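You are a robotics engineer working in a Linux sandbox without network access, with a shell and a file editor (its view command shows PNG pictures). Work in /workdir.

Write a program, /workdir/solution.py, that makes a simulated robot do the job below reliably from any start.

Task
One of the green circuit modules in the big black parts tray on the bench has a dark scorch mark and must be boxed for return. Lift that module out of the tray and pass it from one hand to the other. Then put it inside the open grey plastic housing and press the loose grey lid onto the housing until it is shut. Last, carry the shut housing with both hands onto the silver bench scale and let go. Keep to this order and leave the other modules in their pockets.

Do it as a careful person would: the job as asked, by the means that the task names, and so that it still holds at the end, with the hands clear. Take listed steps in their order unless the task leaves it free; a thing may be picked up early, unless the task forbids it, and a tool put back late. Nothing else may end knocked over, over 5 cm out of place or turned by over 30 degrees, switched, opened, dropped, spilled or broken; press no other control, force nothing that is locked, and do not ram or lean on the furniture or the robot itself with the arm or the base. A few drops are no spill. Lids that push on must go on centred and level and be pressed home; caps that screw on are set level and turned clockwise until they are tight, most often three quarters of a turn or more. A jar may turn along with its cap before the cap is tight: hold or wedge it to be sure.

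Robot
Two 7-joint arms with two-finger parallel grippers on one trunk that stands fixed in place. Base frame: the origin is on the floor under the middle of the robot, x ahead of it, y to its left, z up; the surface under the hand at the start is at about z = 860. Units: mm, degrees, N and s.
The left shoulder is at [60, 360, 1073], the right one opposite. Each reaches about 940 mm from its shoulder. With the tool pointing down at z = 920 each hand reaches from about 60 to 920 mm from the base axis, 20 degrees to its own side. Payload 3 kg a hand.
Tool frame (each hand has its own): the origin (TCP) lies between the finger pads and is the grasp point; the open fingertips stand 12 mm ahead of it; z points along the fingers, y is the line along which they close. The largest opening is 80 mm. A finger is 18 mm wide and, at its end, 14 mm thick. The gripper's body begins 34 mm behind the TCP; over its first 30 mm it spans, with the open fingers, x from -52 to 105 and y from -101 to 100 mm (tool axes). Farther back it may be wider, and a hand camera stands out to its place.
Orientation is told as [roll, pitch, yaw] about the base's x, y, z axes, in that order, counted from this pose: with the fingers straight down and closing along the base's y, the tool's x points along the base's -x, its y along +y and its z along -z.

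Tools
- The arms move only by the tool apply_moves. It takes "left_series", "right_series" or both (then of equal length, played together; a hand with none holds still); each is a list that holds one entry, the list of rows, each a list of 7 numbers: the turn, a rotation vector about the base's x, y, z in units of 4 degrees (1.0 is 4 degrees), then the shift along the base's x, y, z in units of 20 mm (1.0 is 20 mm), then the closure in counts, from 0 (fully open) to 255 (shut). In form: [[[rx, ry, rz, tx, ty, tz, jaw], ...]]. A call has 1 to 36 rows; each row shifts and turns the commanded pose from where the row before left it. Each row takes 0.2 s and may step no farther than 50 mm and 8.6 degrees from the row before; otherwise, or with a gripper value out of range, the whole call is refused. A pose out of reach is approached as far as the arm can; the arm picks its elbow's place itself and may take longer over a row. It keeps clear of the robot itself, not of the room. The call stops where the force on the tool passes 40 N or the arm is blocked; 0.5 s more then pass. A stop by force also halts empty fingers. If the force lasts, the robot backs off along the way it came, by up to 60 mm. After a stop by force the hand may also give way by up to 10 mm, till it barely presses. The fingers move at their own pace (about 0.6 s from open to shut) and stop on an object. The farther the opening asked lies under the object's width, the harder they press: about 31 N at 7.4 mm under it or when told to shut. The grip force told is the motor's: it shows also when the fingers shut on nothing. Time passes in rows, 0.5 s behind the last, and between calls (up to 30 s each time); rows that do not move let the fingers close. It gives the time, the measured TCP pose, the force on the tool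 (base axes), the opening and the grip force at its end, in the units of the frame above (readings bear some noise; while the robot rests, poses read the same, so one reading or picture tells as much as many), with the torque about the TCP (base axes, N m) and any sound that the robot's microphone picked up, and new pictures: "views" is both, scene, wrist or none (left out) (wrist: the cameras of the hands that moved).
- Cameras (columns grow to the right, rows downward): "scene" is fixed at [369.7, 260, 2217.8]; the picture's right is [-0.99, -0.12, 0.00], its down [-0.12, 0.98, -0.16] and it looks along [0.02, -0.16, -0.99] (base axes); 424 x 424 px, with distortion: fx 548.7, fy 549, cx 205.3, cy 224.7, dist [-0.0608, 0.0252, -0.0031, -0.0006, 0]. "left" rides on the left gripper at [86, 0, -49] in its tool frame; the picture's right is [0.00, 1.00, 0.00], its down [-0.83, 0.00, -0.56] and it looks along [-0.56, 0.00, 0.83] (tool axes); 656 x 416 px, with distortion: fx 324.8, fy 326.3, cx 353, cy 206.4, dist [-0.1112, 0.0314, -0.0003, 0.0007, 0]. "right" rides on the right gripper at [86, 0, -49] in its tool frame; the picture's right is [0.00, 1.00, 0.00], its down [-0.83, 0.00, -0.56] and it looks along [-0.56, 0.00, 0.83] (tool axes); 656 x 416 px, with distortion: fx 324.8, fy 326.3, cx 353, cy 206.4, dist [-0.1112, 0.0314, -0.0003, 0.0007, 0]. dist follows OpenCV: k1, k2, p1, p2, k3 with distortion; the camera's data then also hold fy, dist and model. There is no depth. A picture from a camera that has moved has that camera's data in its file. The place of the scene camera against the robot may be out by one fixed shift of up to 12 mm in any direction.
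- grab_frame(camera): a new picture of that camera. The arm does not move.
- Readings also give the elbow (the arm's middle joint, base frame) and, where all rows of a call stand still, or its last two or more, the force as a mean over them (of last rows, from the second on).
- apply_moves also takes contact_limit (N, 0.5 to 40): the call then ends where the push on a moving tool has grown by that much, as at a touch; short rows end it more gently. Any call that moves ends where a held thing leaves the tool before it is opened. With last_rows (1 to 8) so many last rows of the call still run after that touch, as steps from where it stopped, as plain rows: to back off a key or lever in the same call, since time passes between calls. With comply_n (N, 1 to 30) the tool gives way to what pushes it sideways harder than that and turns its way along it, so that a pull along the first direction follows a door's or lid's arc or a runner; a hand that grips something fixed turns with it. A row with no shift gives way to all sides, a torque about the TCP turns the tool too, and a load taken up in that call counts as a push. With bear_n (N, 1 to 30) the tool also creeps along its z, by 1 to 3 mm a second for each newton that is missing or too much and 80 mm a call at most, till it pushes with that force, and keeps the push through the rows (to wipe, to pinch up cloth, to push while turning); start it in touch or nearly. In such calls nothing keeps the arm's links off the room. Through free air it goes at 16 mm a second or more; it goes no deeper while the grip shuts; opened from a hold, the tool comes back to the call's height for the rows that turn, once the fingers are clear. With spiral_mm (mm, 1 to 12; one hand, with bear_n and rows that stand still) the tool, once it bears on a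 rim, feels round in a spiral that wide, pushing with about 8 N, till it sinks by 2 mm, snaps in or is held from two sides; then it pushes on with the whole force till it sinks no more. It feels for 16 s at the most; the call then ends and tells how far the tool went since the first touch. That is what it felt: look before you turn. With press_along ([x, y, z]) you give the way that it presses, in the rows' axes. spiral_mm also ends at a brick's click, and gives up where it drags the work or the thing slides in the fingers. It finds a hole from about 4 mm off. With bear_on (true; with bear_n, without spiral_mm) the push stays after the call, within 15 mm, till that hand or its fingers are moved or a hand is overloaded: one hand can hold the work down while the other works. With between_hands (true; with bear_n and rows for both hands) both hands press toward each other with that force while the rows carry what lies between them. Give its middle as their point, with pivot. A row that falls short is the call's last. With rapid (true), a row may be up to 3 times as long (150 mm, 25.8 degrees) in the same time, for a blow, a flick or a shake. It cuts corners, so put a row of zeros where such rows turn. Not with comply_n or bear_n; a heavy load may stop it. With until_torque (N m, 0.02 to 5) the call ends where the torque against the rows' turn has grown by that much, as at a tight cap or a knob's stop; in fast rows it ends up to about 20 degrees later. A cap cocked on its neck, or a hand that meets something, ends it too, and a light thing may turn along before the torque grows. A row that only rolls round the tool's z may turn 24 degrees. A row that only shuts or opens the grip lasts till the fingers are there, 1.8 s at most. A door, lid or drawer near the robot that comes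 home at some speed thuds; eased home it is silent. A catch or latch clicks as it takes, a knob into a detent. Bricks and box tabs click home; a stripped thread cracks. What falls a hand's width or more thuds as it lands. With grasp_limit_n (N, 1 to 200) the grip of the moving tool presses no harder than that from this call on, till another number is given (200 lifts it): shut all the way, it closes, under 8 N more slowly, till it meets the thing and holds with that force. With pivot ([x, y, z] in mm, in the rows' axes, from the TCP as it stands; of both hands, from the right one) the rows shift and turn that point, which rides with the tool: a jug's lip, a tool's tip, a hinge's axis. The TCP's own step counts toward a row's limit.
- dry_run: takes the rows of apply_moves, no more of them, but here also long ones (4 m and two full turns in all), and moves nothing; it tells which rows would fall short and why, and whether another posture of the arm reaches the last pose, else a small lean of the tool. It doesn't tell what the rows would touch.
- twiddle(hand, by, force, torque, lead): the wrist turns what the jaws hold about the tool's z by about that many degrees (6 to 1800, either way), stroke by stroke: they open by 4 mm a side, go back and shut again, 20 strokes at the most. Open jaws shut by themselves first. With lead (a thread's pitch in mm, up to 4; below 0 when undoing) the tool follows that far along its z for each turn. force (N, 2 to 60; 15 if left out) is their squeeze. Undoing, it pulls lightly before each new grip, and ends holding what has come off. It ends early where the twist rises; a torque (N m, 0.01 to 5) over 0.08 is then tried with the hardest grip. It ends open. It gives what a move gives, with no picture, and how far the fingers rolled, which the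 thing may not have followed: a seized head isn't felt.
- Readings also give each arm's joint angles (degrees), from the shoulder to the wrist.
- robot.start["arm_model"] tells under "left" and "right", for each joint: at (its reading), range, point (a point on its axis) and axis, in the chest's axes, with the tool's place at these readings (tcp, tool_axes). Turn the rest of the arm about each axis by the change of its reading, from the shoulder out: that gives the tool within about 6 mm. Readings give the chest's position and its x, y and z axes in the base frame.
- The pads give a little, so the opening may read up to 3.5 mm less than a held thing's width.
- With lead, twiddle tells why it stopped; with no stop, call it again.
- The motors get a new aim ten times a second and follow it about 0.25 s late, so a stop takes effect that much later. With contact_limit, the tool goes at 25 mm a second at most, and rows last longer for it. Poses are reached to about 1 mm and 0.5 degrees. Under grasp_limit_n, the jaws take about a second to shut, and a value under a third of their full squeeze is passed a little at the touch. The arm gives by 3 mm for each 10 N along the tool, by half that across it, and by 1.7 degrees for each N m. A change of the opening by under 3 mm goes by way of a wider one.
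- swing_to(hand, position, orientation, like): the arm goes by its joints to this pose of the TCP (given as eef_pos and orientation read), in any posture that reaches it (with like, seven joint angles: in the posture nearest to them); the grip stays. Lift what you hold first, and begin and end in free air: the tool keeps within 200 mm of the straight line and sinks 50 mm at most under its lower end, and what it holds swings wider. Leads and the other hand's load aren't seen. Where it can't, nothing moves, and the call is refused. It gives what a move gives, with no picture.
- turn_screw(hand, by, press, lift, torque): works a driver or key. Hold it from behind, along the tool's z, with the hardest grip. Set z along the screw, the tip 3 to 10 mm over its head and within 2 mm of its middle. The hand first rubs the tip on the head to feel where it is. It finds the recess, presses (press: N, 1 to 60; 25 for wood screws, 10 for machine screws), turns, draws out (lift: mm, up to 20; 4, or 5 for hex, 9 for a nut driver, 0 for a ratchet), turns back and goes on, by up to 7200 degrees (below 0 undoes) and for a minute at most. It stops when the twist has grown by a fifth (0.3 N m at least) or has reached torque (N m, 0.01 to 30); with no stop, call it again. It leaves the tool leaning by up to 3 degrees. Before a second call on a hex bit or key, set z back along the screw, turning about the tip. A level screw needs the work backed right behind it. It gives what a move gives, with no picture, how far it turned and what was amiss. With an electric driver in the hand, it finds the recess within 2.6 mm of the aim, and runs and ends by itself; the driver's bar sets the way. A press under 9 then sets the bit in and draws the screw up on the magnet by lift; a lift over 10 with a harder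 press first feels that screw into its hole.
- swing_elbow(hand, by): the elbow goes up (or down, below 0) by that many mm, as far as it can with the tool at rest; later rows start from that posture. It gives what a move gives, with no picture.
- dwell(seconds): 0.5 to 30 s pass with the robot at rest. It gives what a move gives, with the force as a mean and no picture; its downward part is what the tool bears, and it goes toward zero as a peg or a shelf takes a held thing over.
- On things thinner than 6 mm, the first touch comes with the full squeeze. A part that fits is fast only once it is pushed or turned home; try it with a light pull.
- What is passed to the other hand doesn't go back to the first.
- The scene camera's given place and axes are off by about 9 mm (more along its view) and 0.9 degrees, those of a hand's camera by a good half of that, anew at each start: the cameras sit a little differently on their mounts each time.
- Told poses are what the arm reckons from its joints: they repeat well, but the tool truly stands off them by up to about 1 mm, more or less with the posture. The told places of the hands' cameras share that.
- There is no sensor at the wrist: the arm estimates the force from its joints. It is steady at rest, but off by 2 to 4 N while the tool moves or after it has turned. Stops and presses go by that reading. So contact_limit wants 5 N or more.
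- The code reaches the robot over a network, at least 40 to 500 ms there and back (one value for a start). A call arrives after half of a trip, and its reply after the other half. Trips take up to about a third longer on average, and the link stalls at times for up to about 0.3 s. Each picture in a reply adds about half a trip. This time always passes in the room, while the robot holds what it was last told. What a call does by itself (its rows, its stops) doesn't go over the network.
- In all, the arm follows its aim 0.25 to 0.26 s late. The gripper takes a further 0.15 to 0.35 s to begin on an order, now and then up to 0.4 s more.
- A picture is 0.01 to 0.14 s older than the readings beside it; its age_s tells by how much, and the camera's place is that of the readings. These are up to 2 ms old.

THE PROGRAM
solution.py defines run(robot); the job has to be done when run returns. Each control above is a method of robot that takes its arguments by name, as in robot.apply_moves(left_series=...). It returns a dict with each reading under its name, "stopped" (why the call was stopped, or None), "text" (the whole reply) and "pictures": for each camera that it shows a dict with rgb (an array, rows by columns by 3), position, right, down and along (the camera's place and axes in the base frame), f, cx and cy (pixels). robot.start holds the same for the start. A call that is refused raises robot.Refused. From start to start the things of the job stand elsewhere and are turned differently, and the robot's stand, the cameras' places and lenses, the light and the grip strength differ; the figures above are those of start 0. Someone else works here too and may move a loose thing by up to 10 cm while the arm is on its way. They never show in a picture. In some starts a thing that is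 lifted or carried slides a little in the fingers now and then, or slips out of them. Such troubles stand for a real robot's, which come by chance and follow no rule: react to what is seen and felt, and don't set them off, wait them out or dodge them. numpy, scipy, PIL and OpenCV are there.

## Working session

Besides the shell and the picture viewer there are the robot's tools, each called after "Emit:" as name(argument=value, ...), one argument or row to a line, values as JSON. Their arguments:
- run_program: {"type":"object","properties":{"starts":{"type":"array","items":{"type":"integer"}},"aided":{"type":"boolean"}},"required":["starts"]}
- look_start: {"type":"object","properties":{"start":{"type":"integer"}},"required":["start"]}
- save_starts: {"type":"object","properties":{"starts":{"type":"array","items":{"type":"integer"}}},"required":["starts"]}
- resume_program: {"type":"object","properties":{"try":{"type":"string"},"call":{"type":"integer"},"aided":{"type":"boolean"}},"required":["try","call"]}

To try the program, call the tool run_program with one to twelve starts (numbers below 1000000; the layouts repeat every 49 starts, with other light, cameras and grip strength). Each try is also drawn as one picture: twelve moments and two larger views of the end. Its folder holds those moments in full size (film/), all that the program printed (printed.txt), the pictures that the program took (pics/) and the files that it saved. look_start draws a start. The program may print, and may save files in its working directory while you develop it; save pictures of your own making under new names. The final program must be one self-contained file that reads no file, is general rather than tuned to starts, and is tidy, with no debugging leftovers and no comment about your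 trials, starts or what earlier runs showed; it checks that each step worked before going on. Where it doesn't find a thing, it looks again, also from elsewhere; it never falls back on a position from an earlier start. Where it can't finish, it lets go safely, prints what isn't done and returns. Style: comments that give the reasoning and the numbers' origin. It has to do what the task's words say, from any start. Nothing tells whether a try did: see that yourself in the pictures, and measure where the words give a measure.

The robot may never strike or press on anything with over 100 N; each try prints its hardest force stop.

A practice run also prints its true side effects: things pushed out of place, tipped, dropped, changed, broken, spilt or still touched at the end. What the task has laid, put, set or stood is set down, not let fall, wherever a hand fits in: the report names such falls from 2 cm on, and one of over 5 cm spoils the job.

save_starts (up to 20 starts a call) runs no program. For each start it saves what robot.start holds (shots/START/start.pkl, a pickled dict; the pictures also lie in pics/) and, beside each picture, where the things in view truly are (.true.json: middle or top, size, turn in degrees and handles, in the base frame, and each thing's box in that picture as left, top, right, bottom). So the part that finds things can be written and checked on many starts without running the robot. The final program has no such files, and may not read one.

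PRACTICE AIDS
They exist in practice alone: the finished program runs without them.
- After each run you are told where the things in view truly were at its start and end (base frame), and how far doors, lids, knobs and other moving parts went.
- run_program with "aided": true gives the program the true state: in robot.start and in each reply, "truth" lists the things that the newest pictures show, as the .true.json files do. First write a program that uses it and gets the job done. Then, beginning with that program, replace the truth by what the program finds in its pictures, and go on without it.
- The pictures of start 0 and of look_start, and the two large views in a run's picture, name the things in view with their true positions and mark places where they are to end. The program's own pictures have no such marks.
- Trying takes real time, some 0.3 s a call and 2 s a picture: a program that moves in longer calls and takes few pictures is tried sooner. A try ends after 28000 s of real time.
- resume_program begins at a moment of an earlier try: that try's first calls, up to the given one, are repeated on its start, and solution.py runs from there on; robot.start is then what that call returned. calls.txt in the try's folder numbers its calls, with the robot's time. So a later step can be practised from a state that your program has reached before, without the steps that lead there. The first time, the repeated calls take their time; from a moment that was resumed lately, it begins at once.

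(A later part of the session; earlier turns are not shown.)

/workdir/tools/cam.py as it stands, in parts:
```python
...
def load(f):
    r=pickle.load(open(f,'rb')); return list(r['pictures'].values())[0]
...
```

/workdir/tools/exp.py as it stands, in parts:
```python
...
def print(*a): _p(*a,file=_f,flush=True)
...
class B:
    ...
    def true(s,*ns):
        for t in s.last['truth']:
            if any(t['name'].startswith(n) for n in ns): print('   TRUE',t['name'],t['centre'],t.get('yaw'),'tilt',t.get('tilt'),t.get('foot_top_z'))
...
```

```bash
mkdir -p /workdir/src; cd /workdir/src
cat > p1_geo.py <<'E'
"""Box the scorched module, shut the housing and carry it onto the bench scale.

Lengths are in mm and angles in degrees. Poses are 4x4 matrices in the base frame.
"""
import itertools
from collections import namedtuple

import cv2
import numpy as np
from scipy.spatial.transform import Rotation

LEFT, RIGHT = 'left', 'right'
HANDS = (LEFT, RIGHT)
BENCH = 860.0


class Setback(Exception):
    """A step did not go as planned; the job looks afresh and goes on from what it sees."""


# ---------------------------------------------------------------- poses

inv = np.linalg.inv
DOWN = np.diag([-1.0, 1.0, -1.0, 1.0])      # the tool at orientation [0, 0, 0]


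def frame(x=0.0, y=0.0, z=0.0, yaw=0.0, pitch=0.0, roll=0.0):
    pose = np.eye(4)
    pose[:3, :3] = Rotation.from_euler('xyz', [roll, pitch, yaw], degrees=True).as_matrix()
    pose[:3, 3] = x, y, z
    return pose


def twist(step):
    """The pose of a shift and a rotation vector, six numbers."""
    pose = np.eye(4)
    pose[:3, :3] = Rotation.from_rotvec(step[3:], degrees=True).as_matrix()
    pose[:3, 3] = step[:3]
    return pose


def untwist(pose):
    return np.r_[pose[:3, 3], Rotation.from_matrix(pose[:3, :3]).as_rotvec(degrees=True)]


def apart(one, other):
    """Distance and angle between two poses."""
    step = untwist(inv(one) @ other)
    return np.linalg.norm(step[:3]), np.linalg.norm(step[3:])


def tip(x, y, z, yaw=0.0, pitch=0.0):
    """The tool with the middle of its fingertips (12 ahead of the TCP) at x, y, z.

    At yaw 0 the camera is on the -x side; a positive pitch raises it.
    """
    return frame(x, y, z, yaw, pitch) @ DOWN @ frame(z=-12)


def up(pose, height):
    return frame(z=height) @ pose


def carry(pose, points):
    """Points given in a frame, or in each of several, told in that frame's parent."""
    return points @ np.swapaxes(pose[..., :3, :3], -1, -2) + pose[..., None, :3, 3]


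def wrap(angle):
    return (angle + 180) % 360 - 180


def yaw_of(pose):
    return np.degrees(np.arctan2(pose[1, 0], pose[0, 0]))


def tilt_of(pose):
    return np.degrees(np.arccos(np.clip(pose[2, 2], -1, 1)))


def level(pose):
    return frame(*pose[:3, 3], yaw_of(pose))


def between(start, end, share):
    """A level pose part of the way from one to another."""
    place = start[:3, 3] + share * (end[:3, 3] - start[:3, 3])
    return frame(*place, yaw_of(start) + share * wrap(yaw_of(end) - yaw_of(start)))


# ---------------------------------------------------------------- the parts and how they are held
# Sizes are those of the parts themselves. Each frame lies under the middle of its part, the
# lid's on top of it. The module's connector and the lid's window are both on the +y side.

HOUSING = np.array([51.0, 64.0, 38.0])      # half width, half length, height
LID = np.array([55.0, 68.0, 10.0])
SCALE = np.array([85.0, 110.0, 18.0])
FLOOR = 4.0                                 # the housing's floor
SHUT = 41.5                                 # top of the shut lid: the walls and its plate
TARE_BUTTON = np.array([55.0, -85.0, 18.0])
TRAY_HEIGHT, TESTER_HEIGHT, STAND_HEIGHT = 105.0, 73.0, 48.0

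Grip = namedtuple('Grip', 'pose opening width')     # tool in the part's frame, jaws open, jaws shut

# The connector (44 x 16, 20 high) is all that stands out of a pocket. Holding its -x end and
# leaning that way leaves the notched side of the board free for the other hand.
CONNECTOR = Grip(tip(-28, 43, 19, 0, -14), 30, 15.6)
# The board is 86 x 112, but only 74 across from its notch: the one span that the jaws can take.
NOTCH = Grip(tip(28, -18.5, 4, 180, -20), 80, 73.5)
# One finger in the lid's window, the other on its edge. The camera is raised clear of the tray.
WINDOW = Grip(tip(33.5, 44.5, -6, -90, 15), 56, 43.0)

# A finger (14 thick) does not fit in the 4.5 gap between module and wall. So the module goes in
# +y edge first, tilted just so far that the finger on its -y edge stays over the wall. With the
# low edge at y = 52, the tilted connector and the high edge both clear the walls by about 3.
SEAT = frame(0, 52, FLOOR) @ frame(roll=-19.5) @ frame(0, -56, 0)


# ---------------------------------------------------------------- room for the arms

SHOULDER = {LEFT: np.array([60.0, 360.0, 1073.0]), RIGHT: np.array([60.0, -360.0, 1073.0])}
Box = namedtuple('Box', 'pose half_x half_y top')   # an obstacle; top is its z in the base frame


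def hand_points(opening):
    """Points on the hull of the gripper, in the tool frame."""
    def swept(profile, ys):
        return [(x, y, z) for x, z in profile for y in ys]
    pad = opening / 2
    points = swept([(-9, 12), (9, 12), (-9, -5), (9, -5)], (-pad - 14, -pad, pad, pad + 14))
    points += swept([(-11, -23), (11, -23)], (-pad - 25, pad + 25))
    points += swept([(s * x, z) for s in (-1, 1) for x, z in ((17, -34), (27, -55), (32, -80))],
                    np.linspace(-101, 101, 9))                                   # body
    points += swept([(-52, -45), (-52, -83)], (-17, 17))                         # block at its back
    points += swept([(90, -44), (72, -56), (110, -70), (90, -83)], (-25, 0, 25))  # camera
    points += [(50 * np.cos(a), 50 * np.sin(a), z)
               for a in np.arange(8) * np.pi / 4 for z in (-105, -170)]          # wrist
    return np.array(points, float)


def outline(half_x, half_y, z=0.0):
    """Points round a rectangle, about 25 apart."""
    xs, ys = (np.linspace(-half, half, int(half / 12) + 2) for half in (half_x, half_y))
    return np.array([(x, y, z) for x in xs for y in ys if abs(x) == half_x or abs(y) == half_y])


def clearance(poses, points, boxes):
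    """For each pose, the least distance from the points that it carries to any of the boxes."""
    least = np.full(np.shape(poses)[:-2], 200.0)
    for box in boxes:
        local = carry(inv(box.pose) @ poses, points)
        out = np.abs(local[..., :2]) - (box.half_x, box.half_y)
        out = np.concatenate([out, local[..., 2:] + box.pose[2, 3] - box.top], -1)
        distance = np.linalg.norm(np.maximum(out, 0), axis=-1) + np.minimum(out.max(-1), 0)
        least = np.minimum(least, distance.min(-1))
    return least


def wrist_of(hand, poses):
    """The last joint's place and the wrist's middle (207 behind the TCP, then 88 aside)."""
    along = poses[..., :3, 2]
    joint = poses[..., :3, 3] - 207 * along
    aside = SHOULDER[hand] - joint
    aside -= (aside * along).sum(-1, keepdims=True) * along
    return joint, joint + 88 * aside / np.linalg.norm(aside, axis=-1, keepdims=True)


def in_reach(hand, poses):
    """Whether the arm can take these poses in its natural posture, elbow up.

    Stretched, shoulder and wrist are 719 apart. The last joint ranges from -209 to 119, which
    leaves a gap of 16 to each side of 135; 20 more allow for where the arm puts its elbow.
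    """
    joint, wrist = wrist_of(hand, poses)
    stretch = np.linalg.norm(wrist - SHOULDER[hand], axis=-1)
    x, y = ((poses[..., :3, axis] * (wrist - joint)).sum(-1) for axis in (0, 1))
    roll = np.degrees(np.arctan2(y, x)) * (1 if hand == LEFT else -1)
    return (stretch > 200) & (stretch < 708) & (np.abs(wrap(roll - 135)) > 36)


def room(hand, poses, opening, boxes):
    """The gripper's clearance at these poses; far below zero where the arm cannot get there."""
    return np.where(in_reach(hand, poses), clearance(poses, hand_points(opening), boxes), -200.0)
E
cat > p4_plan.py <<'E'


# ---------------------------------------------------------------- plans for a given layout

ENOUGH, AMPLE = 7.0, 13.0       # clearance to go ahead with, and to aim for where there is a choice
CORNER_WIDTH = 30.0             # opening at which the pads meet the two walls of a corner
LIFT = 45.0                     # two-handed carry: well over the scale and its button, yet low

Carry = namedtuple('Carry', 'grips end')


def corner_grip(corner, lean):
    """The tool astride an upright corner of the housing, camera outward, leaning outward.

    The pads (17 high) stand proud of the fingers, so they reach the walls under the lid's skirt,
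    which begins 32 up and overhangs by 4. Leaning lowers the camera, so the pads then go higher.
    """
    sx, sy = ((1, 1), (-1, 1), (-1, -1), (1, -1))[corner % 4]
    inward = frame(sx * HOUSING[0], sy * HOUSING[1], 0, 225 + 90 * corner)
    return inward @ frame(CORNER_WIDTH / 2, 0, 13 + lean / 4, 0, -lean) @ DOWN @ frame(9, 0, -12)


def carry_room(grips, poses, boxes):
    """Clearance of both hands that hold the housing at these poses, and of wrist from wrist."""
    tools = {hand: poses @ grips[hand] for hand in HANDS}
    least = np.minimum(*(room(hand, tools[hand], CORNER_WIDTH + 24, boxes) for hand in HANDS))
    for a, b in itertools.product(*(wrist_of(hand, tools[hand]) for hand in HANDS)):
        least = np.minimum(least, np.linalg.norm(a - b, axis=-1) - 140)     # two wrists' radii
    # Each hand stays on its own side, so that the arms do not cross.
    across = tools[LEFT][..., :3, 3] - tools[RIGHT][..., :3, 3]
    return np.where(across[..., 1] > 0.45 * np.linalg.norm(across, axis=-1), least, -200.0)


def corner_grips(right_leans):
    """Pairs of opposite corners. Upright hands clear most; a little lean parts the wrists."""
    return [{LEFT: corner_grip(corner + 2, left), RIGHT: corner_grip(corner, right)}
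            for right in right_leans for left in (8, 0) for corner in range(4)]


def right_leans(scale):
    """Leaning outward adds to the right arm's reach, which a far scale calls for."""
    distance = np.linalg.norm((scale[:3, 3] - SHOULDER[RIGHT])[:2])
    return (8, 2, 16) if distance < 860 else (16, 26) if distance < 925 else (26,)


def plan_carry(housing, scale, boxes, wanted):
    """Grips and an end pose as near the scale's middle as the arms allow, or None."""
    shifts = [(0, 0)] + [(r * np.cos(a), r * np.sin(a))
                         for r in range(12, 110, 12) for a in np.arange(16) * np.pi / 8]
    options = [(np.hypot(*shift) + 0.15 * abs(turn), shift, turn)
               for shift in shifts for turn in range(-60, 61, 15)]
    options.sort(key=lambda option: option[0])
    costs = np.array([option[0] for option in options])
    ends = np.array([frame(*scale[:2, 3] + shift, scale[2, 3] + SCALE[2], yaw_of(housing) + turn)
                     for _, shift, turn in options])
    # The housing's weight must come well inside the plate, and none of it near the tare button.
    good = (np.abs((inv(scale) @ ends)[:, :2, 3]) < SCALE[:2] - 22).all(1)
    button = carry(inv(ends) @ scale, TARE_BUTTON[None])[:, 0, :2]
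    good &= (np.abs(button) - HOUSING[:2]).max(1) > 22
    ends, costs = ends[good], costs[good]
    others = [box for name, box in boxes.items() if name != 'scale']
    best, least_cost = None, np.inf
    for grips in corner_grips(right_leans(scale)):
        start = carry_room(grips, housing, boxes.values())
        if start < wanted:
            continue
        finish = carry_room(grips, ends, boxes.values())
        cost = costs + 2 * np.maximum(20 - np.minimum(start, finish), 0)
        for i in np.argsort(np.where(finish >= wanted, cost, np.inf))[:12]:
            if finish[i] < wanted or cost[i] >= least_cost:
                break
            way = np.array([between(up(housing, LIFT), up(ends[i], LIFT - SCALE[2]), share)
                            for share in np.linspace(0, 1, 9)])
            if min(carry_room(grips, way, boxes.values()).min(),
                   clearance(way, outline(*LID[:2]), others).min()) >= wanted:
                best, least_cost = Carry(grips, ends[i]), cost[i]
    return best


def work_room(poses, steps, scale, boxes):
    """The least clearance that the steps still to come would have, with the housing at these poses."""
    least = np.full(np.shape(poses)[:-2], 200.0)
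    if 'module' in steps:
        least = np.minimum(least, room(RIGHT, poses @ SEAT @ NOTCH.pose, 80, boxes.values()))
    lid_gone = [box for name, box in boxes.items() if name != 'lid']
    if 'lid' in steps:
        least = np.minimum(least, room(RIGHT, up(poses, SHUT) @ WINDOW.pose, WINDOW.opening, lid_gone))
    if 'carry' in steps:
        least = np.minimum(least, np.max([carry_room(grips, poses, lid_gone)
                                          for grips in corner_grips(right_leans(scale))], 0))
    return least


def handles(steps):
    """Grips by which one hand can slide the housing along the bench."""
    if 'lid' in steps:      # a wall, over the module's parts and beside its connector
        places = ((28, 62.3, 0), (0, -62.3, 0), (49.3, 0, 90), (-49.3, 0, 90))
        return [Grip(tip(x, y, 24, yaw + flip), 24, 3.5) for x, y, yaw in places for flip in (0, 180)]
    places = ((33.5, 44.5, 90, 56, 43.0), (-15, 62.2, 0, 22, 11.5))     # through the lid's window
    return [Grip(tip(x, y, SHUT - 6, yaw + flip), opening, width)
            for x, y, yaw, opening, width in places for flip in (0, 180)]


def plan_slide(housing, steps, scale, boxes, edge):
    """The shortest slide along the bench that makes room for the steps: (grip, end) or None."""
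    x, y = housing[:2, 3]
    options = [(np.hypot(dx, dy) + 0.7 * abs(turn), dx, dy, turn)
               for dx in range(-210, 61, 15) for dy in range(-180, 181, 15)
               for turn in range(-90, 91, 10) if x + dx > edge + 55]
    options.sort()
    footprint = outline(*LID[:2], 5.0)
    halves = [np.eye(4), frame(yaw=180)] if 'module' in steps else [np.eye(4)]
    for wanted in (AMPLE, ENOUGH + 2):
        for first in range(0, len(options), 400):
            ends = np.array([frame(x + dx, y + dy, housing[2, 3], yaw_of(housing) + turn)
                             for _, dx, dy, turn in options[first:first + 400]])
            ends = ends[clearance(ends, footprint, boxes.values()) > AMPLE]
            work = np.max([work_room(ends @ half, steps, scale, boxes) for half in halves], 0)
            for end in ends[work >= wanted]:
                way = np.array([between(housing, end, share) for share in np.linspace(0, 1, 9)])
                free = clearance(way, footprint, boxes.values())
                if free.min() < min(ENOUGH, free[0] - 1):
                    continue
                grip = max(handles(steps), key=lambda g: room(
                    LEFT, way @ g.pose, g.opening, boxes.values()).min())
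                if room(LEFT, way @ grip.pose, grip.opening, boxes.values()).min() > ENOUGH:
                    return grip, end
    return None
E
cat > ../tools/lay.py <<'E'
import json,numpy as np
def layout(s):
    th={}
    for c in ['scene','left','right']:
        for t in json.load(open(f'/workdir/shots/{s%49}/pics/000_{c}.true.json'))['things']: th.setdefault(t['name'],t)
    g=lambda n:(th[n]['centre'],th[n]['yaw'])
    return g('scorched control module'),g('module housing'),g('housing lid'),g('bench scale')
E
cat > ../tools/plantest.py <<'E'
import sys,time; sys.path.insert(0,'/workdir/tools')
exec(open('/workdir/src/p1_geo.py').read()+open('/workdir/src/p4_plan.py').read())
from lay import layout
rng=np.random.default_rng(int(sys.argv[1])) if len(sys.argv)>1 else None
for s in range(49):
    (m,_),(h,hy),(l,ly),(sc,sy)=layout(s)
    H=frame(h[0],h[1],860,hy); S=frame(sc[0],sc[1],860,sy)
    boxes={'tray':Box(frame(m[0]-94+300,m[1]+160-400,860),300,400,965),'tester':Box(frame(l[0]+157+150,l[1]+560+130,860),150,130,933),
      'scale':Box(S,85,110,881),'lid':Box(frame(l[0],l[1],860,ly),55,68,918),'stand':Box(frame(l[0]-20,l[1],860),56,56,908)}
    steps=('module','lid','carry'); t=time.time()
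    w=[float(work_room(H@frame(yaw=a),steps,S,boxes)) for a in (0,180)]
    out=f'{s} work {np.round(w)}'
    if max(w)<ENOUGH:
        p=plan_slide(H,steps,S,boxes,l[0]-150)
        if p is None: print(out,'NO SLIDE'); continue
        out+=f' slide {np.round(p[1][:2,3]-H[:2,3])} {wrap(yaw_of(p[1])-hy):.0f}'; H=p[1]
        w=[float(work_room(H@frame(yaw=a),steps,S,boxes)) for a in (0,180)]
    H=H@frame(yaw=180*int(np.argmax(w))); del boxes['lid']; t1=time.time()
    c=plan_carry(H,S,boxes,ENOUGH)
    if c is None: print(out,'NO CARRY'); continue
    ax=(H@c.grips[LEFT])[:3,3]-(H@c.grips[RIGHT])[:3,3]
    print(out,f'psi {yaw_of(H):.0f} phi {np.degrees(np.arctan2(ax[1],ax[0])):.0f} leans',[round(180-tilt_of(c.grips[k])) for k in HANDS],'off',np.round((inv(S)@c.end)[:2,3]),f'turn {wrap(yaw_of(c.end)-yaw_of(H)):.0f} room {carry_room(c.grips,H,boxes.values()):.0f} {carry_room(c.grips,c.end,boxes.values()):.0f} t {t1-t:.1f} {time.time()-t1:.1f}')
E
cd ..; timeout 550 python3 tools/plantest.py
```

```text
0 work [-200.    3.] slide [0. 0.] 20 psi -68 phi 60 leans [8, 2] off [0. 0.] turn 0 room 9 9 t 2.4 0.4
1 work [  21. -200.] psi 164 phi 36 leans [8, 8] off [ 0. -0.] turn 0 room 17 9 t 0.0 0.5
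2 work [-200.   18.] psi 168 phi 116 leans [0, 2] off [0. 0.] turn 0 room 18 10 t 0.0 0.9
3 work [11. -8.] psi 47 phi 99 leans [0, 2] off [-0.  0.] turn 0 room 11 10 t 0.0 0.4
4 work [-200.  -46.] slide [-45.   0.] -50 psi -137 phi 95 leans [0, 2] off [0. 0.] turn 0 room 19 10 t 2.1 0.5
5 work [-200.  -43.] slide [-135.   45.] 0 psi -99 phi 133 leans [0, 2] off [0. 0.] turn 0 room 15 10 t 0.9 0.3
6 work [  -1. -200.] slide [0. 0.] -30 psi -124 phi 108 leans [0, 2] off [ 0. -0.] turn 0 room 18 10 t 2.1 0.3
7 work [19. 19.] psi -127 phi 105 leans [0, 2] off [-0.  0.] turn 0 room 19 10 t 0.0 0.3
8 work [-200.   20.] psi 172 phi 120 leans [0, 2] off [0. 0.] turn 0 room 17 10 t 0.0 0.7
9 work [21. 21.] psi -131 phi 101 leans [0, 2] off [0. 0.] turn 0 room 19 10 t 0.0 0.3
10 work [   2. -200.] slide [0. 0.] 20 psi -55 phi 73 leans [8, 8] off [-0.  0.] turn 0 room 22 9 t 2.1 0.5
11 work [  23. -200.] psi 145 phi 93 leans [0, 2] off [0. 0.] turn 0 room 19 10 t 0.1 0.5
12 work [  19. -200.] psi 153 phi 101 leans [8, 16] off [0. 0.] turn 0 room 19 9 t 0.0 0.2
13 work [-200.    1.] slide [0. 0.] 10 psi 40 phi 92 leans [0, 2] off [0. 0.] turn 0 room 18 10 t 1.4 0.4
14 work [-200.   -4.] slide [-30. -15.] 0 psi 150 phi 98 leans [0, 2] off [0. 0.] turn 0 room 19 10 t 1.7 0.3
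15 work [-200.    4.] slide [0. 0.] 20 psi -33 phi 95 leans [0, 2] off [0. 0.] turn 0 room 18 10 t 1.5 0.4
16 work [-200.   47.] psi -165 phi 67 leans [8, 16] off [0. 0.] turn 0 room 41 9 t 0.0 0.3
17 work [-200.   36.] psi -148 phi 84 leans [0, 2] off [0. 0.] turn 0 room 19 10 t 0.0 0.4
18 work [-22. -36.] slide [-60.  45.] -20 psi -169 phi 63 leans [8, 26] off [0. 0.] turn 15 room 11 9 t 0.9 0.2
19 work [  43. -200.] psi -100 phi 132 leans [8, 8] off [0. 0.] turn -15 room 46 9 t 0.0 0.8
20 work [ -13. -200.] NO SLIDE
21 work [-200.  -36.] slide [-60.  75.] 10 psi -90 phi 38 leans [8, 16] off [-0.  0.] turn 0 room 9 9 t 2.5 0.4
22 work [   0. -200.] slide [15. 15.] 0 psi -102 phi 130 leans [0, 2] off [ 0. -0.] turn 0 room 12 10 t 1.2 0.3
23 work [-200.   32.] psi 169 phi 41 leans [8, 16] off [-0.  0.] turn 0 room 21 9 t 0.0 1.0
24 work [-200.    0.] slide [0. 0.] 40 psi 158 phi 30 leans [0, 26] off [0. 0.] turn 15 room 14 9 t 1.4 0.2
25 work [29. 29.] psi -133 phi 99 leans [8, 16] off [0. 0.] turn -15 room 29 9 t 0.0 0.4
26 work [ -35. -200.] slide [-30.  15.] 20 psi 139 phi 87 leans [0, 2] off [0. 0.] turn 0 room 18 10 t 1.0 0.4
27 work [-4. -4.] slide [-15.  30.] -30 psi -164 phi 68 leans [8, 16] off [0. 0.] turn 0 room 19 9 t 1.6 0.3
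28 work [-200.   14.] NO CARRY
29 work [  12. -200.] psi -152 phi 80 leans [8, 16] off [-0.  0.] turn 0 room 12 9 t 0.0 0.4
30 work [   3. -200.] slide [0. 0.] 20 psi -58 phi 70 leans [0, 2] off [0. 0.] turn 15 room 18 10 t 2.6 0.5
31 work [   2. -200.] slide [0. 0.] 20 psi -158 phi 74 leans [8, 16] off [0. 0.] turn 0 room 11 9 t 1.4 0.3
32 work [ -35. -200.] slide [-45.   0.] -20 psi 148 phi 96 leans [8, 16] off [-0. -0.] turn 0 room 25 9 t 0.9 0.3
33 work [ -27. -200.] slide [-15.  15.] -40 psi -133 phi 99 leans [8, 26] off [0. 0.] turn -30 room 19 9 t 0.8 0.2
34 work [  33. -200.] psi -108 phi 124 leans [0, 2] off [0. 0.] turn 0 room 19 10 t 0.0 0.5
35 work [ -32. -200.] slide [-15.   0.] -50 psi -136 phi 96 leans [0, 2] off [0. 0.] turn 0 room 18 10 t 1.7 0.5
36 work [-200.  -30.] slide [-45.   0.] 10 psi -147 phi 85 leans [8, 26] off [-30.  20.] turn -15 room 20 9 t 0.5 0.2
37 work [-23. -10.] slide [-30.  15.] 10 psi 51 phi 103 leans [0, 2] off [ 0. -0.] turn 0 room 16 10 t 1.1 0.4
38 work [   2. -200.] slide [0. 0.] 20 psi -160 phi 72 leans [0, 2] off [0. 0.] turn 0 room 15 10 t 2.2 0.4
39 work [-200.  -46.] slide [-45.   0.] -40 psi -134 phi 98 leans [8, 16] off [0. 0.] turn 0 room 19 9 t 2.0 0.4
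40 work [  34. -200.] psi 157 phi 29 leans [0, 26] off [37. 75.] turn 30 room 34 10 t 0.0 0.4
41 work [ -22. -200.] slide [0. 0.] 10 psi 163 phi 35 leans [8, 26] off [-0.  0.] turn 30 room 40 9 t 1.3 0.3
42 work [-200.  -27.] slide [-60.   0.] -10 psi -168 phi 64 leans [8, 26] off [ 0. -0.] turn 0 room 12 9 t 0.6 0.2
43 work [-6. -6.] slide [0. 0.] -10 psi -137 phi 95 leans [8, 26] off [-0.  0.] turn 0 room 14 9 t 2.0 0.5
44 work [-200.   -5.] slide [-15.   0.] 10 psi -139 phi 93 leans [8, 16] off [-0. -0.] turn 0 room 19 9 t 1.3 0.4
45 work [ -10. -200.] slide [0. 0.] -30 psi 55 phi 107 leans [8, 16] off [0. 0.] turn 0 room 21 9 t 1.3 0.3
46 work [ -38. -200.] slide [-60.   0.] 0 psi -63 phi 65 leans [8, 8] off [0. 0.] turn 0 room 13 9 t 1.0 0.5
47 work [-200. -200.] slide [0. 0.] 20 psi 173 phi 45 leans [8, 16] off [0. 0.] turn 0 room 40 9 t 1.3 0.3
48 work [-200.   15.] psi -144 phi 88 leans [8, 16] off [-11.   5.] turn 0 room 15 9 t 0.0 0.2
```

```bash
cd /workdir; python3 - <<'E'
import re
p='src/p1_geo.py'; s=open(p).read()
s=s.replace("NOTCH = Grip(tip(28, -18.5, 4, 180, -20), 80, 73.5)","NOTCH = Grip(tip(28, -18.5, 4, 180, -17), 80, 73.5)")
s=s.replace("WINDOW = Grip(tip(33.5, 44.5, -6, -90, 15), 56, 43.0)","WINDOW = Grip(tip(33.5, 45.6, -5, -90, 18), 56, 43.0)")
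s=s.replace("SEAT = frame(0, 52, FLOOR) @ frame(roll=-19.5) @ frame(0, -56, 0)","SEAT = frame(-42, 53, FLOOR) @ twist([0, 0, 0, -13.5, -7.5, 0]) @ frame(43, -56, 0)")
s=s.replace("(90, -44), (72, -56)","(90, -47), (72, -56)")
open(p,'w').write(s)
p='src/p4_plan.py'; s=open(p).read()
s=s.replace("finish = carry_room(grips, ends, boxes.values())","finish = carry_room(grips, ends, others)")
open(p,'w').write(s)
exec(open('src/p1_geo.py').read())
np.set_printoptions(precision=1,suppress=True)
print(carry(SEAT,np.array([(-43,56,0),(12,56,0),(43,19,0),(43,-56,0),(-43,-56,0),(-43,56,10),(12,56,10),(-38,51.5,30),(8,51.5,30),(0,0,15),(-43,-56,10)],float)))
P=carry(SEAT@NOTCH.pose,hand_points(80)); print(P[:8]); print(P[np.argsort(P[:,2])][:40:2])
E
timeout 550 python3 tools/plantest.py | grep -E "slide|NO"
```

```text
[[-42.   53.    4. ]
 [ 12.5  53.8  11.1]
 [ 42.7  18.3  23.7]
 [ 41.6 -54.6  41.2]
 [-43.7 -55.9  30.1]
 [-43.3  55.3  13.6]
 [ 11.2  56.2  20.8]
 [-41.   55.7  34.6]
 [  4.6  56.4  40.6]
 [ -2.2   2.7  37.1]
 [-45.  -53.6  39.7]]
[[ 18.7  35.6  23.2]
 [ 18.5  22.   26.5]
 [ 17.2 -55.8  45.1]
 [ 17.  -69.5  48.4]
 [ 36.4  34.6  20.4]
 [ 36.2  21.   23.6]
 [ 35.  -56.8  42.3]
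 [ 34.8 -70.4  45.5]]
[[ 36.4  34.6  20.4]
 [ 36.2  21.   23.6]
 [ 39.3  38.5  36.7]
 [ 39.   24.9  40. ]
 [ 21.3  25.8  42.8]
 [ 34.8 -70.4  45.5]
 [ 44.4  53.1  51.1]
 [ 22.7  54.3  54.6]
 [ 52.3  65.8  58.2]
 [ 20.1 -52.   61.4]
 [ 18.8  67.6  63.6]
 [ 19.9 -65.6  64.7]
 [ 51.5  16.7  70. ]
 [125.7  15.5  70.9]
 [ 51.1  -7.9  75.8]
 [ 65.7  70.   76.8]
 [ 17.6  -6.1  81.2]
 [ 50.8 -32.4  81.7]
 [124.9 -33.1  82.6]
 [ 20.7 -72.1  84.8]]
0 work [-200.    3.] slide [0. 0.] 20 psi -68 phi 60 leans [0, 2] off [0. 0.] turn 15 room 14 10 t 2.3 0.3
4 work [-200.  -46.] slide [-45.   0.] -50 psi -137 phi 95 leans [8, 8] off [0. 0.] turn 0 room 23 9 t 1.9 0.3
5 work [-200.  -43.] slide [-135.   45.] 0 psi -99 phi 133 leans [8, 2] off [0. 0.] turn 0 room 15 9 t 1.7 0.4
6 work [  -1. -200.] slide [0. 0.] -30 psi -124 phi 108 leans [8, 2] off [ 0. -0.] turn -30 room 21 9 t 2.6 0.3
10 work [   2. -200.] slide [0. 0.] 20 psi -55 phi 73 leans [8, 8] off [-0.  0.] turn 0 room 22 9 t 1.8 0.4
14 work [-200.   -4.] slide [-30.   0.] 0 psi 150 phi 98 leans [8, 8] off [0. 0.] turn 0 room 22 9 t 1.8 0.4
18 work [-20. -22.] slide [-60.  45.] -20 psi -169 phi 63 leans [0, 26] off [0. 0.] turn 15 room 16 9 t 1.1 0.2
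20 work [ -12. -200.] NO SLIDE
21 work [-200.  -33.] slide [-75.  45.] 0 psi -100 phi 28 leans [0, 26] off [-0.  0.] turn 0 room 14 9 t 2.8 0.4
22 work [   5. -200.] slide [15. 15.] 0 psi -102 phi 130 leans [8, 2] off [ 0. -0.] turn 0 room 12 9 t 1.8 0.5
24 work [-200.    6.] slide [0. 0.] 40 psi 158 phi 30 leans [0, 26] off [0. 0.] turn 15 room 14 9 t 1.8 0.2
26 work [ -32. -200.] slide [-30.  15.] 20 psi 139 phi 87 leans [8, 2] off [0. 0.] turn 0 room 20 9 t 1.2 0.2
27 work [-2. -2.] slide [-15.  30.] -30 psi -164 phi 68 leans [0, 16] off [0. 0.] turn 0 room 19 9 t 1.9 0.4
28 work [-200.   14.] NO CARRY
31 work [   2. -200.] slide [0. 0.] 20 psi -158 phi 74 leans [0, 16] off [0. 0.] turn 0 room 16 9 t 1.3 0.3
32 work [ -33. -200.] slide [-45.   0.] -20 psi 148 phi 96 leans [8, 16] off [-0. -0.] turn 0 room 25 9 t 1.1 0.3
33 work [ -27. -200.] slide [-15.  15.] -40 psi -133 phi 99 leans [8, 26] off [0. 0.] turn -30 room 19 9 t 0.7 0.2
35 work [ -32. -200.] slide [-15.   0.] -50 psi -136 phi 96 leans [8, 16] off [0. 0.] turn 0 room 18 9 t 1.8 0.5
36 work [-200.  -30.] slide [-45.   0.] 10 psi -147 phi 85 leans [8, 26] off [-30.  20.] turn -15 room 20 9 t 0.5 0.2
37 work [-4. -5.] slide [-30.  15.] 0 psi 41 phi 93 leans [8, 2] off [ 0. -0.] turn -15 room 19 9 t 1.1 0.3
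38 work [   2. -200.] slide [0. 0.] 20 psi -160 phi 72 leans [0, 2] off [0. 0.] turn 0 room 15 10 t 2.1 0.4
39 work [-200.  -46.] slide [-45.   0.] -40 psi -134 phi 98 leans [8, 16] off [0. 0.] turn 0 room 19 9 t 1.4 0.2
41 work [ -19. -200.] slide [0. 0.] 10 psi 163 phi 35 leans [8, 26] off [-0.  0.] turn 30 room 40 9 t 0.7 0.1
42 work [-200.  -27.] slide [-60.   0.] -10 psi -168 phi 64 leans [0, 26] off [ 0. -0.] turn 0 room 16 9 t 0.4 0.2
43 work [-6. -6.] slide [0. 0.] -10 psi -137 phi 95 leans [8, 26] off [-0.  0.] turn 0 room 14 9 t 1.4 0.3
44 work [-200.   -5.] slide [-15.   0.] 10 psi -139 phi 93 leans [8, 26] off [-0. -0.] turn 0 room 20 9 t 1.2 0.2
45 work [ -10. -200.] slide [0. 0.] -30 psi 55 phi 107 leans [8, 16] off [0. 0.] turn 0 room 21 9 t 1.2 0.3
46 work [ -38. -200.] slide [-45.   0.] 10 psi -53 phi 75 leans [0, 8] off [0. 0.] turn 0 room 16 9 t 1.0 0.4
47 work [-200. -200.] slide [0. 0.] 10 psi 163 phi 35 leans [8, 26] off [0. 0.] turn 0 room 39 9 t 1.5 0.3
```

```bash
cd /workdir; cat > /tmp/t.py <<'E'
import sys,time; sys.path.insert(0,'/workdir/tools')
exec(open('/workdir/src/p1_geo.py').read()+open('/workdir/src/p4_plan.py').read())
from lay import layout
def setup(s):
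    (m,_),(h,hy),(l,ly),(sc,sy)=layout(s)
    H=frame(h[0],h[1],860,hy); S=frame(sc[0],sc[1],860,sy)
    boxes={'tray':Box(frame(m[0]-94+300,m[1]+160-400,860),300,400,965),'tester':Box(frame(l[0]+157+150,l[1]+560+130,860),150,130,933),
      'scale':Box(S,85,110,881),'lid':Box(frame(l[0],l[1],860,ly),55,68,918),'stand':Box(frame(l[0]-20,l[1],860),56,56,908)}
    return H,S,boxes,l
H,S,boxes,l=setup(20)
fp=outline(55,68,5.)
for x in range(300,440,15):
  for y in range(-40,60,10):
    for a in range(-180,180,10):
        E=frame(x,y,860,a); c=clearance(E,fp,boxes.values())
        if c>4:
            w=[float(work_room(E,(k,),S,boxes)) for k in ('module','lid','carry')]
            if min(w)>4: print(x,y,a,round(float(c)),np.round(w))
print('now',clearance(H,fp,boxes.values()),[float(work_room(H,(k,),S,boxes)) for k in ('module','lid','carry')])
for s in (0,6,10,22,31,38,24,45):
    H,S,boxes,l=setup(s)
    for a in (0,180):
        E=H@frame(yaw=a)
        if work_room(E,('module','lid'),S,boxes)>-100:
            print(s,round(yaw_of(E)),[round(float(work_room(E,(k,),S,boxes))) for k in ('module','lid','carry')],{n:[round(float(work_room(E,(k,),S,{n:b}))) for k in ('module','lid','carry')] for n,b in boxes.items() if n!='tester'})
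E
timeout 500 python3 /tmp/t.py
```

```text
now 15.999999999999986 [12.94224466321566, 1.0404913533436542, -11.524465269216961]
0 -88 [35, 40, 3] {'tray': [53, 45, 3], 'scale': [154, 107, 48], 'lid': [35, 200, 98], 'stand': [44, 40, 34]}
6 -94 [36, 41, -1] {'tray': [49, 42, -1], 'scale': [161, 107, 54], 'lid': [36, 200, 96], 'stand': [45, 41, 36]}
10 -75 [35, 31, 2] {'tray': [35, 31, 2], 'scale': [128, 87, 42], 'lid': [106, 200, 97], 'stand': [110, 124, 84]}
22 -102 [17, 9, 5] {'tray': [136, 123, 72], 'scale': [121, 70, 34], 'lid': [17, 200, 100], 'stand': [24, 9, 5]}
31 -178 [63, 73, 2] {'tray': [127, 73, 2], 'scale': [63, 115, 36], 'lid': [200, 200, 137], 'stand': [200, 200, 137]}
38 180 [42, 75, 2] {'tray': [129, 76, 2], 'scale': [106, 159, 49], 'lid': [42, 200, 102], 'stand': [43, 75, 11]}
24 -62 [20, 28, 6] {'tray': [67, 66, 54], 'scale': [200, 200, 114], 'lid': [20, 200, 137], 'stand': [28, 28, 6]}
45 -95 [50, 43, -10] {'tray': [50, 43, -10], 'scale': [200, 172, 104], 'lid': [119, 200, 137], 'stand': [121, 131, 102]}
```

```bash
cd /workdir; python3 - <<'E'
p='src/p1_geo.py'; s=open(p).read()
s=s.replace("Box = namedtuple('Box', 'pose half_x half_y top')   # an obstacle; top is its z in the base frame","# An obstacle: a rectangle, grown all round by a radius, that stands up to a z in the base frame.\nBox = namedtuple('Box', 'pose half_x half_y radius top')")
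s=s.replace("""        out = np.concatenate([out, local[..., 2:] + box.pose[2, 3] - box.top], -1)
        distance = np.linalg.norm(np.maximum(out, 0), axis=-1) + np.minimum(out.max(-1), 0)
        least = np.minimum(least, distance.min(-1))""","""        out = np.stack([outside(out) - box.radius, local[..., 2] + box.pose[2, 3] - box.top], -1)
        least = np.minimum(least, outside(out).min(-1))""")
s=s.replace('''def clearance(poses''','''def outside(excess):
    """Signed distance from a box, given by how much each coordinate exceeds the box's."""
    return np.linalg.norm(np.maximum(excess, 0), axis=-1) + np.minimum(excess.max(-1), 0)


def clearance(poses''')
s=s.replace("SEAT = frame(-42, 53","SEAT = frame(-41.5, 53")
s=s.replace('''def between(start, end, share):
    """A level pose part of the way from one to another."""
    place = start[:3, 3] + share * (end[:3, 3] - start[:3, 3])
    return frame(*place, yaw_of(start) + share * wrap(yaw_of(end) - yaw_of(start)))
''','''def way_between(start, end, bow=0.0):
    """Level poses from one to another, on a line that bows out along x by so much."""
    turn = wrap(yaw_of(end) - yaw_of(start))
    return np.array([frame(*start[:3, 3] + share * (end[:3, 3] - start[:3, 3])
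                           + (bow * np.sin(np.pi * share), 0, 0), yaw_of(start) + share * turn)
                     for share in np.linspace(0, 1, 9)])
''')
open(p,'w').write(s)
p='src/p4_plan.py'; s=open(p).read()
s=s.replace("""            way = np.array([between(up(housing, LIFT), up(ends[i], LIFT - SCALE[2]), share)
                            for share in np.linspace(0, 1, 9)])
            if min(carry_room(grips, way, boxes.values()).min(),
                   clearance(way, outline(*LID[:2]), others).min()) >= wanted:
                best, least_cost = Carry(grips, ends[i]), cost[i]
""","""            for bow in BOWS:
                way = way_between(up(housing, LIFT), up(ends[i], LIFT - SCALE[2]), bow)
                if min(carry_room(grips, way, boxes.values()).min(),
                       clearance(way, outline(*LID[:2]), others).min()) >= wanted:
                    best, least_cost = Carry(grips, way, ends[i]), cost[i]
                    break
""")
s=s.replace("'grips end'","'grips way end'")
s=s.replace("\nCarry = ","BOWS = (0, -35, -70)            # a way may bow toward the robot, to pass the tray's corner\n\nCarry = ")
s=s.replace("""                way = np.array([between(housing, end, share) for share in np.linspace(0, 1, 9)])
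""","""                way = way_between(housing, end)
""")
s=s.replace("footprint = outline(*LID[:2], 5.0)","footprint = outline(*HOUSING[:2], 5.0)").replace("boxes.values()) > AMPLE]","boxes.values()) > wanted]").replace("return grip, end","return grip, way").replace("(grip, end) or None","(grip, way) or None")
open(p,'w').write(s)
p='tools/plantest.py'; s=open(p).read()
s=s.replace("300,400,965","285,385,15,965").replace("150,130,933","150,130,0,933").replace("85,110,881","70,95,15,881").replace("55,68,918","55,68,0,918").replace("Box(frame(l[0]-20,l[1],860),56,56,908)","Box(frame(l[0],l[1],860,ly),0,20,58,908)").replace("        out+=f' slide","        p=(p[0],p[1][-1]); out+=f' slide")
open(p,'w').write(s)
E
timeout 550 python3 tools/plantest.py | grep -E "slide|NO|^28"
```

```text
0 work [-200.    3.] slide [0. 0.] 20 psi -68 phi 60 leans [0, 8] off [0. 0.] turn 0 room 14 9 t 3.3 0.5
4 work [-200.  -46.] slide [-45.   0.] -50 psi -137 phi 95 leans [8, 8] off [0. 0.] turn 0 room 23 9 t 3.2 0.5
5 work [-200.  -43.] slide [-120.   30.] 0 psi -99 phi 133 leans [8, 2] off [0. 0.] turn 0 room 16 9 t 1.7 0.4
6 work [  -1. -200.] slide [0. 0.] -30 psi -124 phi 108 leans [8, 2] off [ 0. -0.] turn 15 room 21 9 t 3.4 0.4
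10 work [   2. -200.] slide [0. 0.] 20 psi -55 phi 73 leans [8, 8] off [-0.  0.] turn 0 room 22 9 t 3.3 0.5
14 work [-200.   -4.] slide [-30.   0.] 0 psi 150 phi 98 leans [8, 8] off [0. 0.] turn 0 room 22 9 t 2.7 0.5
18 work [-20. -22.] slide [-60.  45.] -20 psi -169 phi 63 leans [0, 26] off [0. 0.] turn 15 room 18 9 t 1.9 0.2
20 work [ -10. -200.] NO SLIDE
21 work [-200.  -33.] slide [-75.  30.] 0 psi -100 phi 28 leans [0, 26] off [-0.  0.] turn 0 room 16 9 t 2.4 0.4
24 work [-200.    6.] slide [0. 0.] 40 psi 158 phi 30 leans [0, 26] off [0. 0.] turn 15 room 14 9 t 2.0 0.2
26 work [ -32. -200.] slide [-30.  15.] 20 psi 139 phi 87 leans [8, 2] off [0. 0.] turn 0 room 21 9 t 1.6 0.4
27 work [-2. -2.] slide [-15.  15.] 40 psi -94 phi 34 leans [0, 16] off [0. 0.] turn 45 room 21 9 t 2.1 0.5
28 work [-200.   14.] psi -165 phi 67 leans [0, 16] off [0. 0.] turn 0 room 14 9 t 0.0 0.4
31 work [   2. -200.] slide [0. 0.] 20 psi -158 phi 74 leans [0, 16] off [0. 0.] turn 0 room 16 9 t 2.2 0.4
32 work [ -33. -200.] slide [-45.   0.] -20 psi 148 phi 96 leans [8, 16] off [-0. -0.] turn 0 room 25 9 t 1.6 0.4
33 work [ -27. -200.] slide [-15.  15.] -40 psi -133 phi 99 leans [8, 26] off [0. 0.] turn -30 room 19 9 t 1.1 0.2
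35 work [ -32. -200.] slide [-15.   0.] -50 psi -136 phi 96 leans [8, 16] off [0. 0.] turn 0 room 18 9 t 2.9 0.6
36 work [-200.  -30.] slide [-45.   0.] 10 psi -147 phi 85 leans [8, 26] off [-30.  20.] turn -15 room 20 9 t 0.7 0.2
37 work [-4. -5.] slide [-30.  15.] 0 psi 41 phi 93 leans [8, 2] off [ 0. -0.] turn -15 room 18 9 t 1.8 0.4
38 work [   2. -200.] slide [0. 0.] -20 psi 160 phi 108 leans [8, 2] off [0. 0.] turn 0 room 14 9 t 3.0 0.4
39 work [-200.  -46.] slide [-45.   0.] -40 psi -134 phi 98 leans [8, 16] off [0. 0.] turn 0 room 19 9 t 2.1 0.3
41 work [ -19. -200.] slide [0. 0.] 10 psi 163 phi 35 leans [8, 26] off [-0.  0.] turn 30 room 56 9 t 1.0 0.2
42 work [-200.  -27.] slide [-60.   0.] 0 psi -158 phi 74 leans [8, 26] off [ 0. -0.] turn 0 room 17 9 t 0.7 0.2
43 work [-6. -6.] slide [0. 0.] -10 psi -137 phi 95 leans [8, 26] off [-0.  0.] turn 0 room 14 9 t 1.8 0.4
44 work [-200.   -5.] slide [-15.   0.] 10 psi -139 phi 93 leans [8, 26] off [-0. -0.] turn 0 room 20 9 t 1.8 0.4
45 work [ -10. -200.] slide [0. 0.] -30 psi 55 phi 107 leans [8, 16] off [0. 0.] turn 0 room 21 9 t 2.2 0.4
46 work [ -38. -200.] slide [-45.   0.] 10 psi -53 phi 75 leans [0, 8] off [0. 0.] turn 0 room 16 9 t 2.2 0.6
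47 work [-200. -200.] slide [0. 0.] 10 psi 163 phi 35 leans [8, 26] off [0. 0.] turn 0 room 39 9 t 2.3 0.4
```

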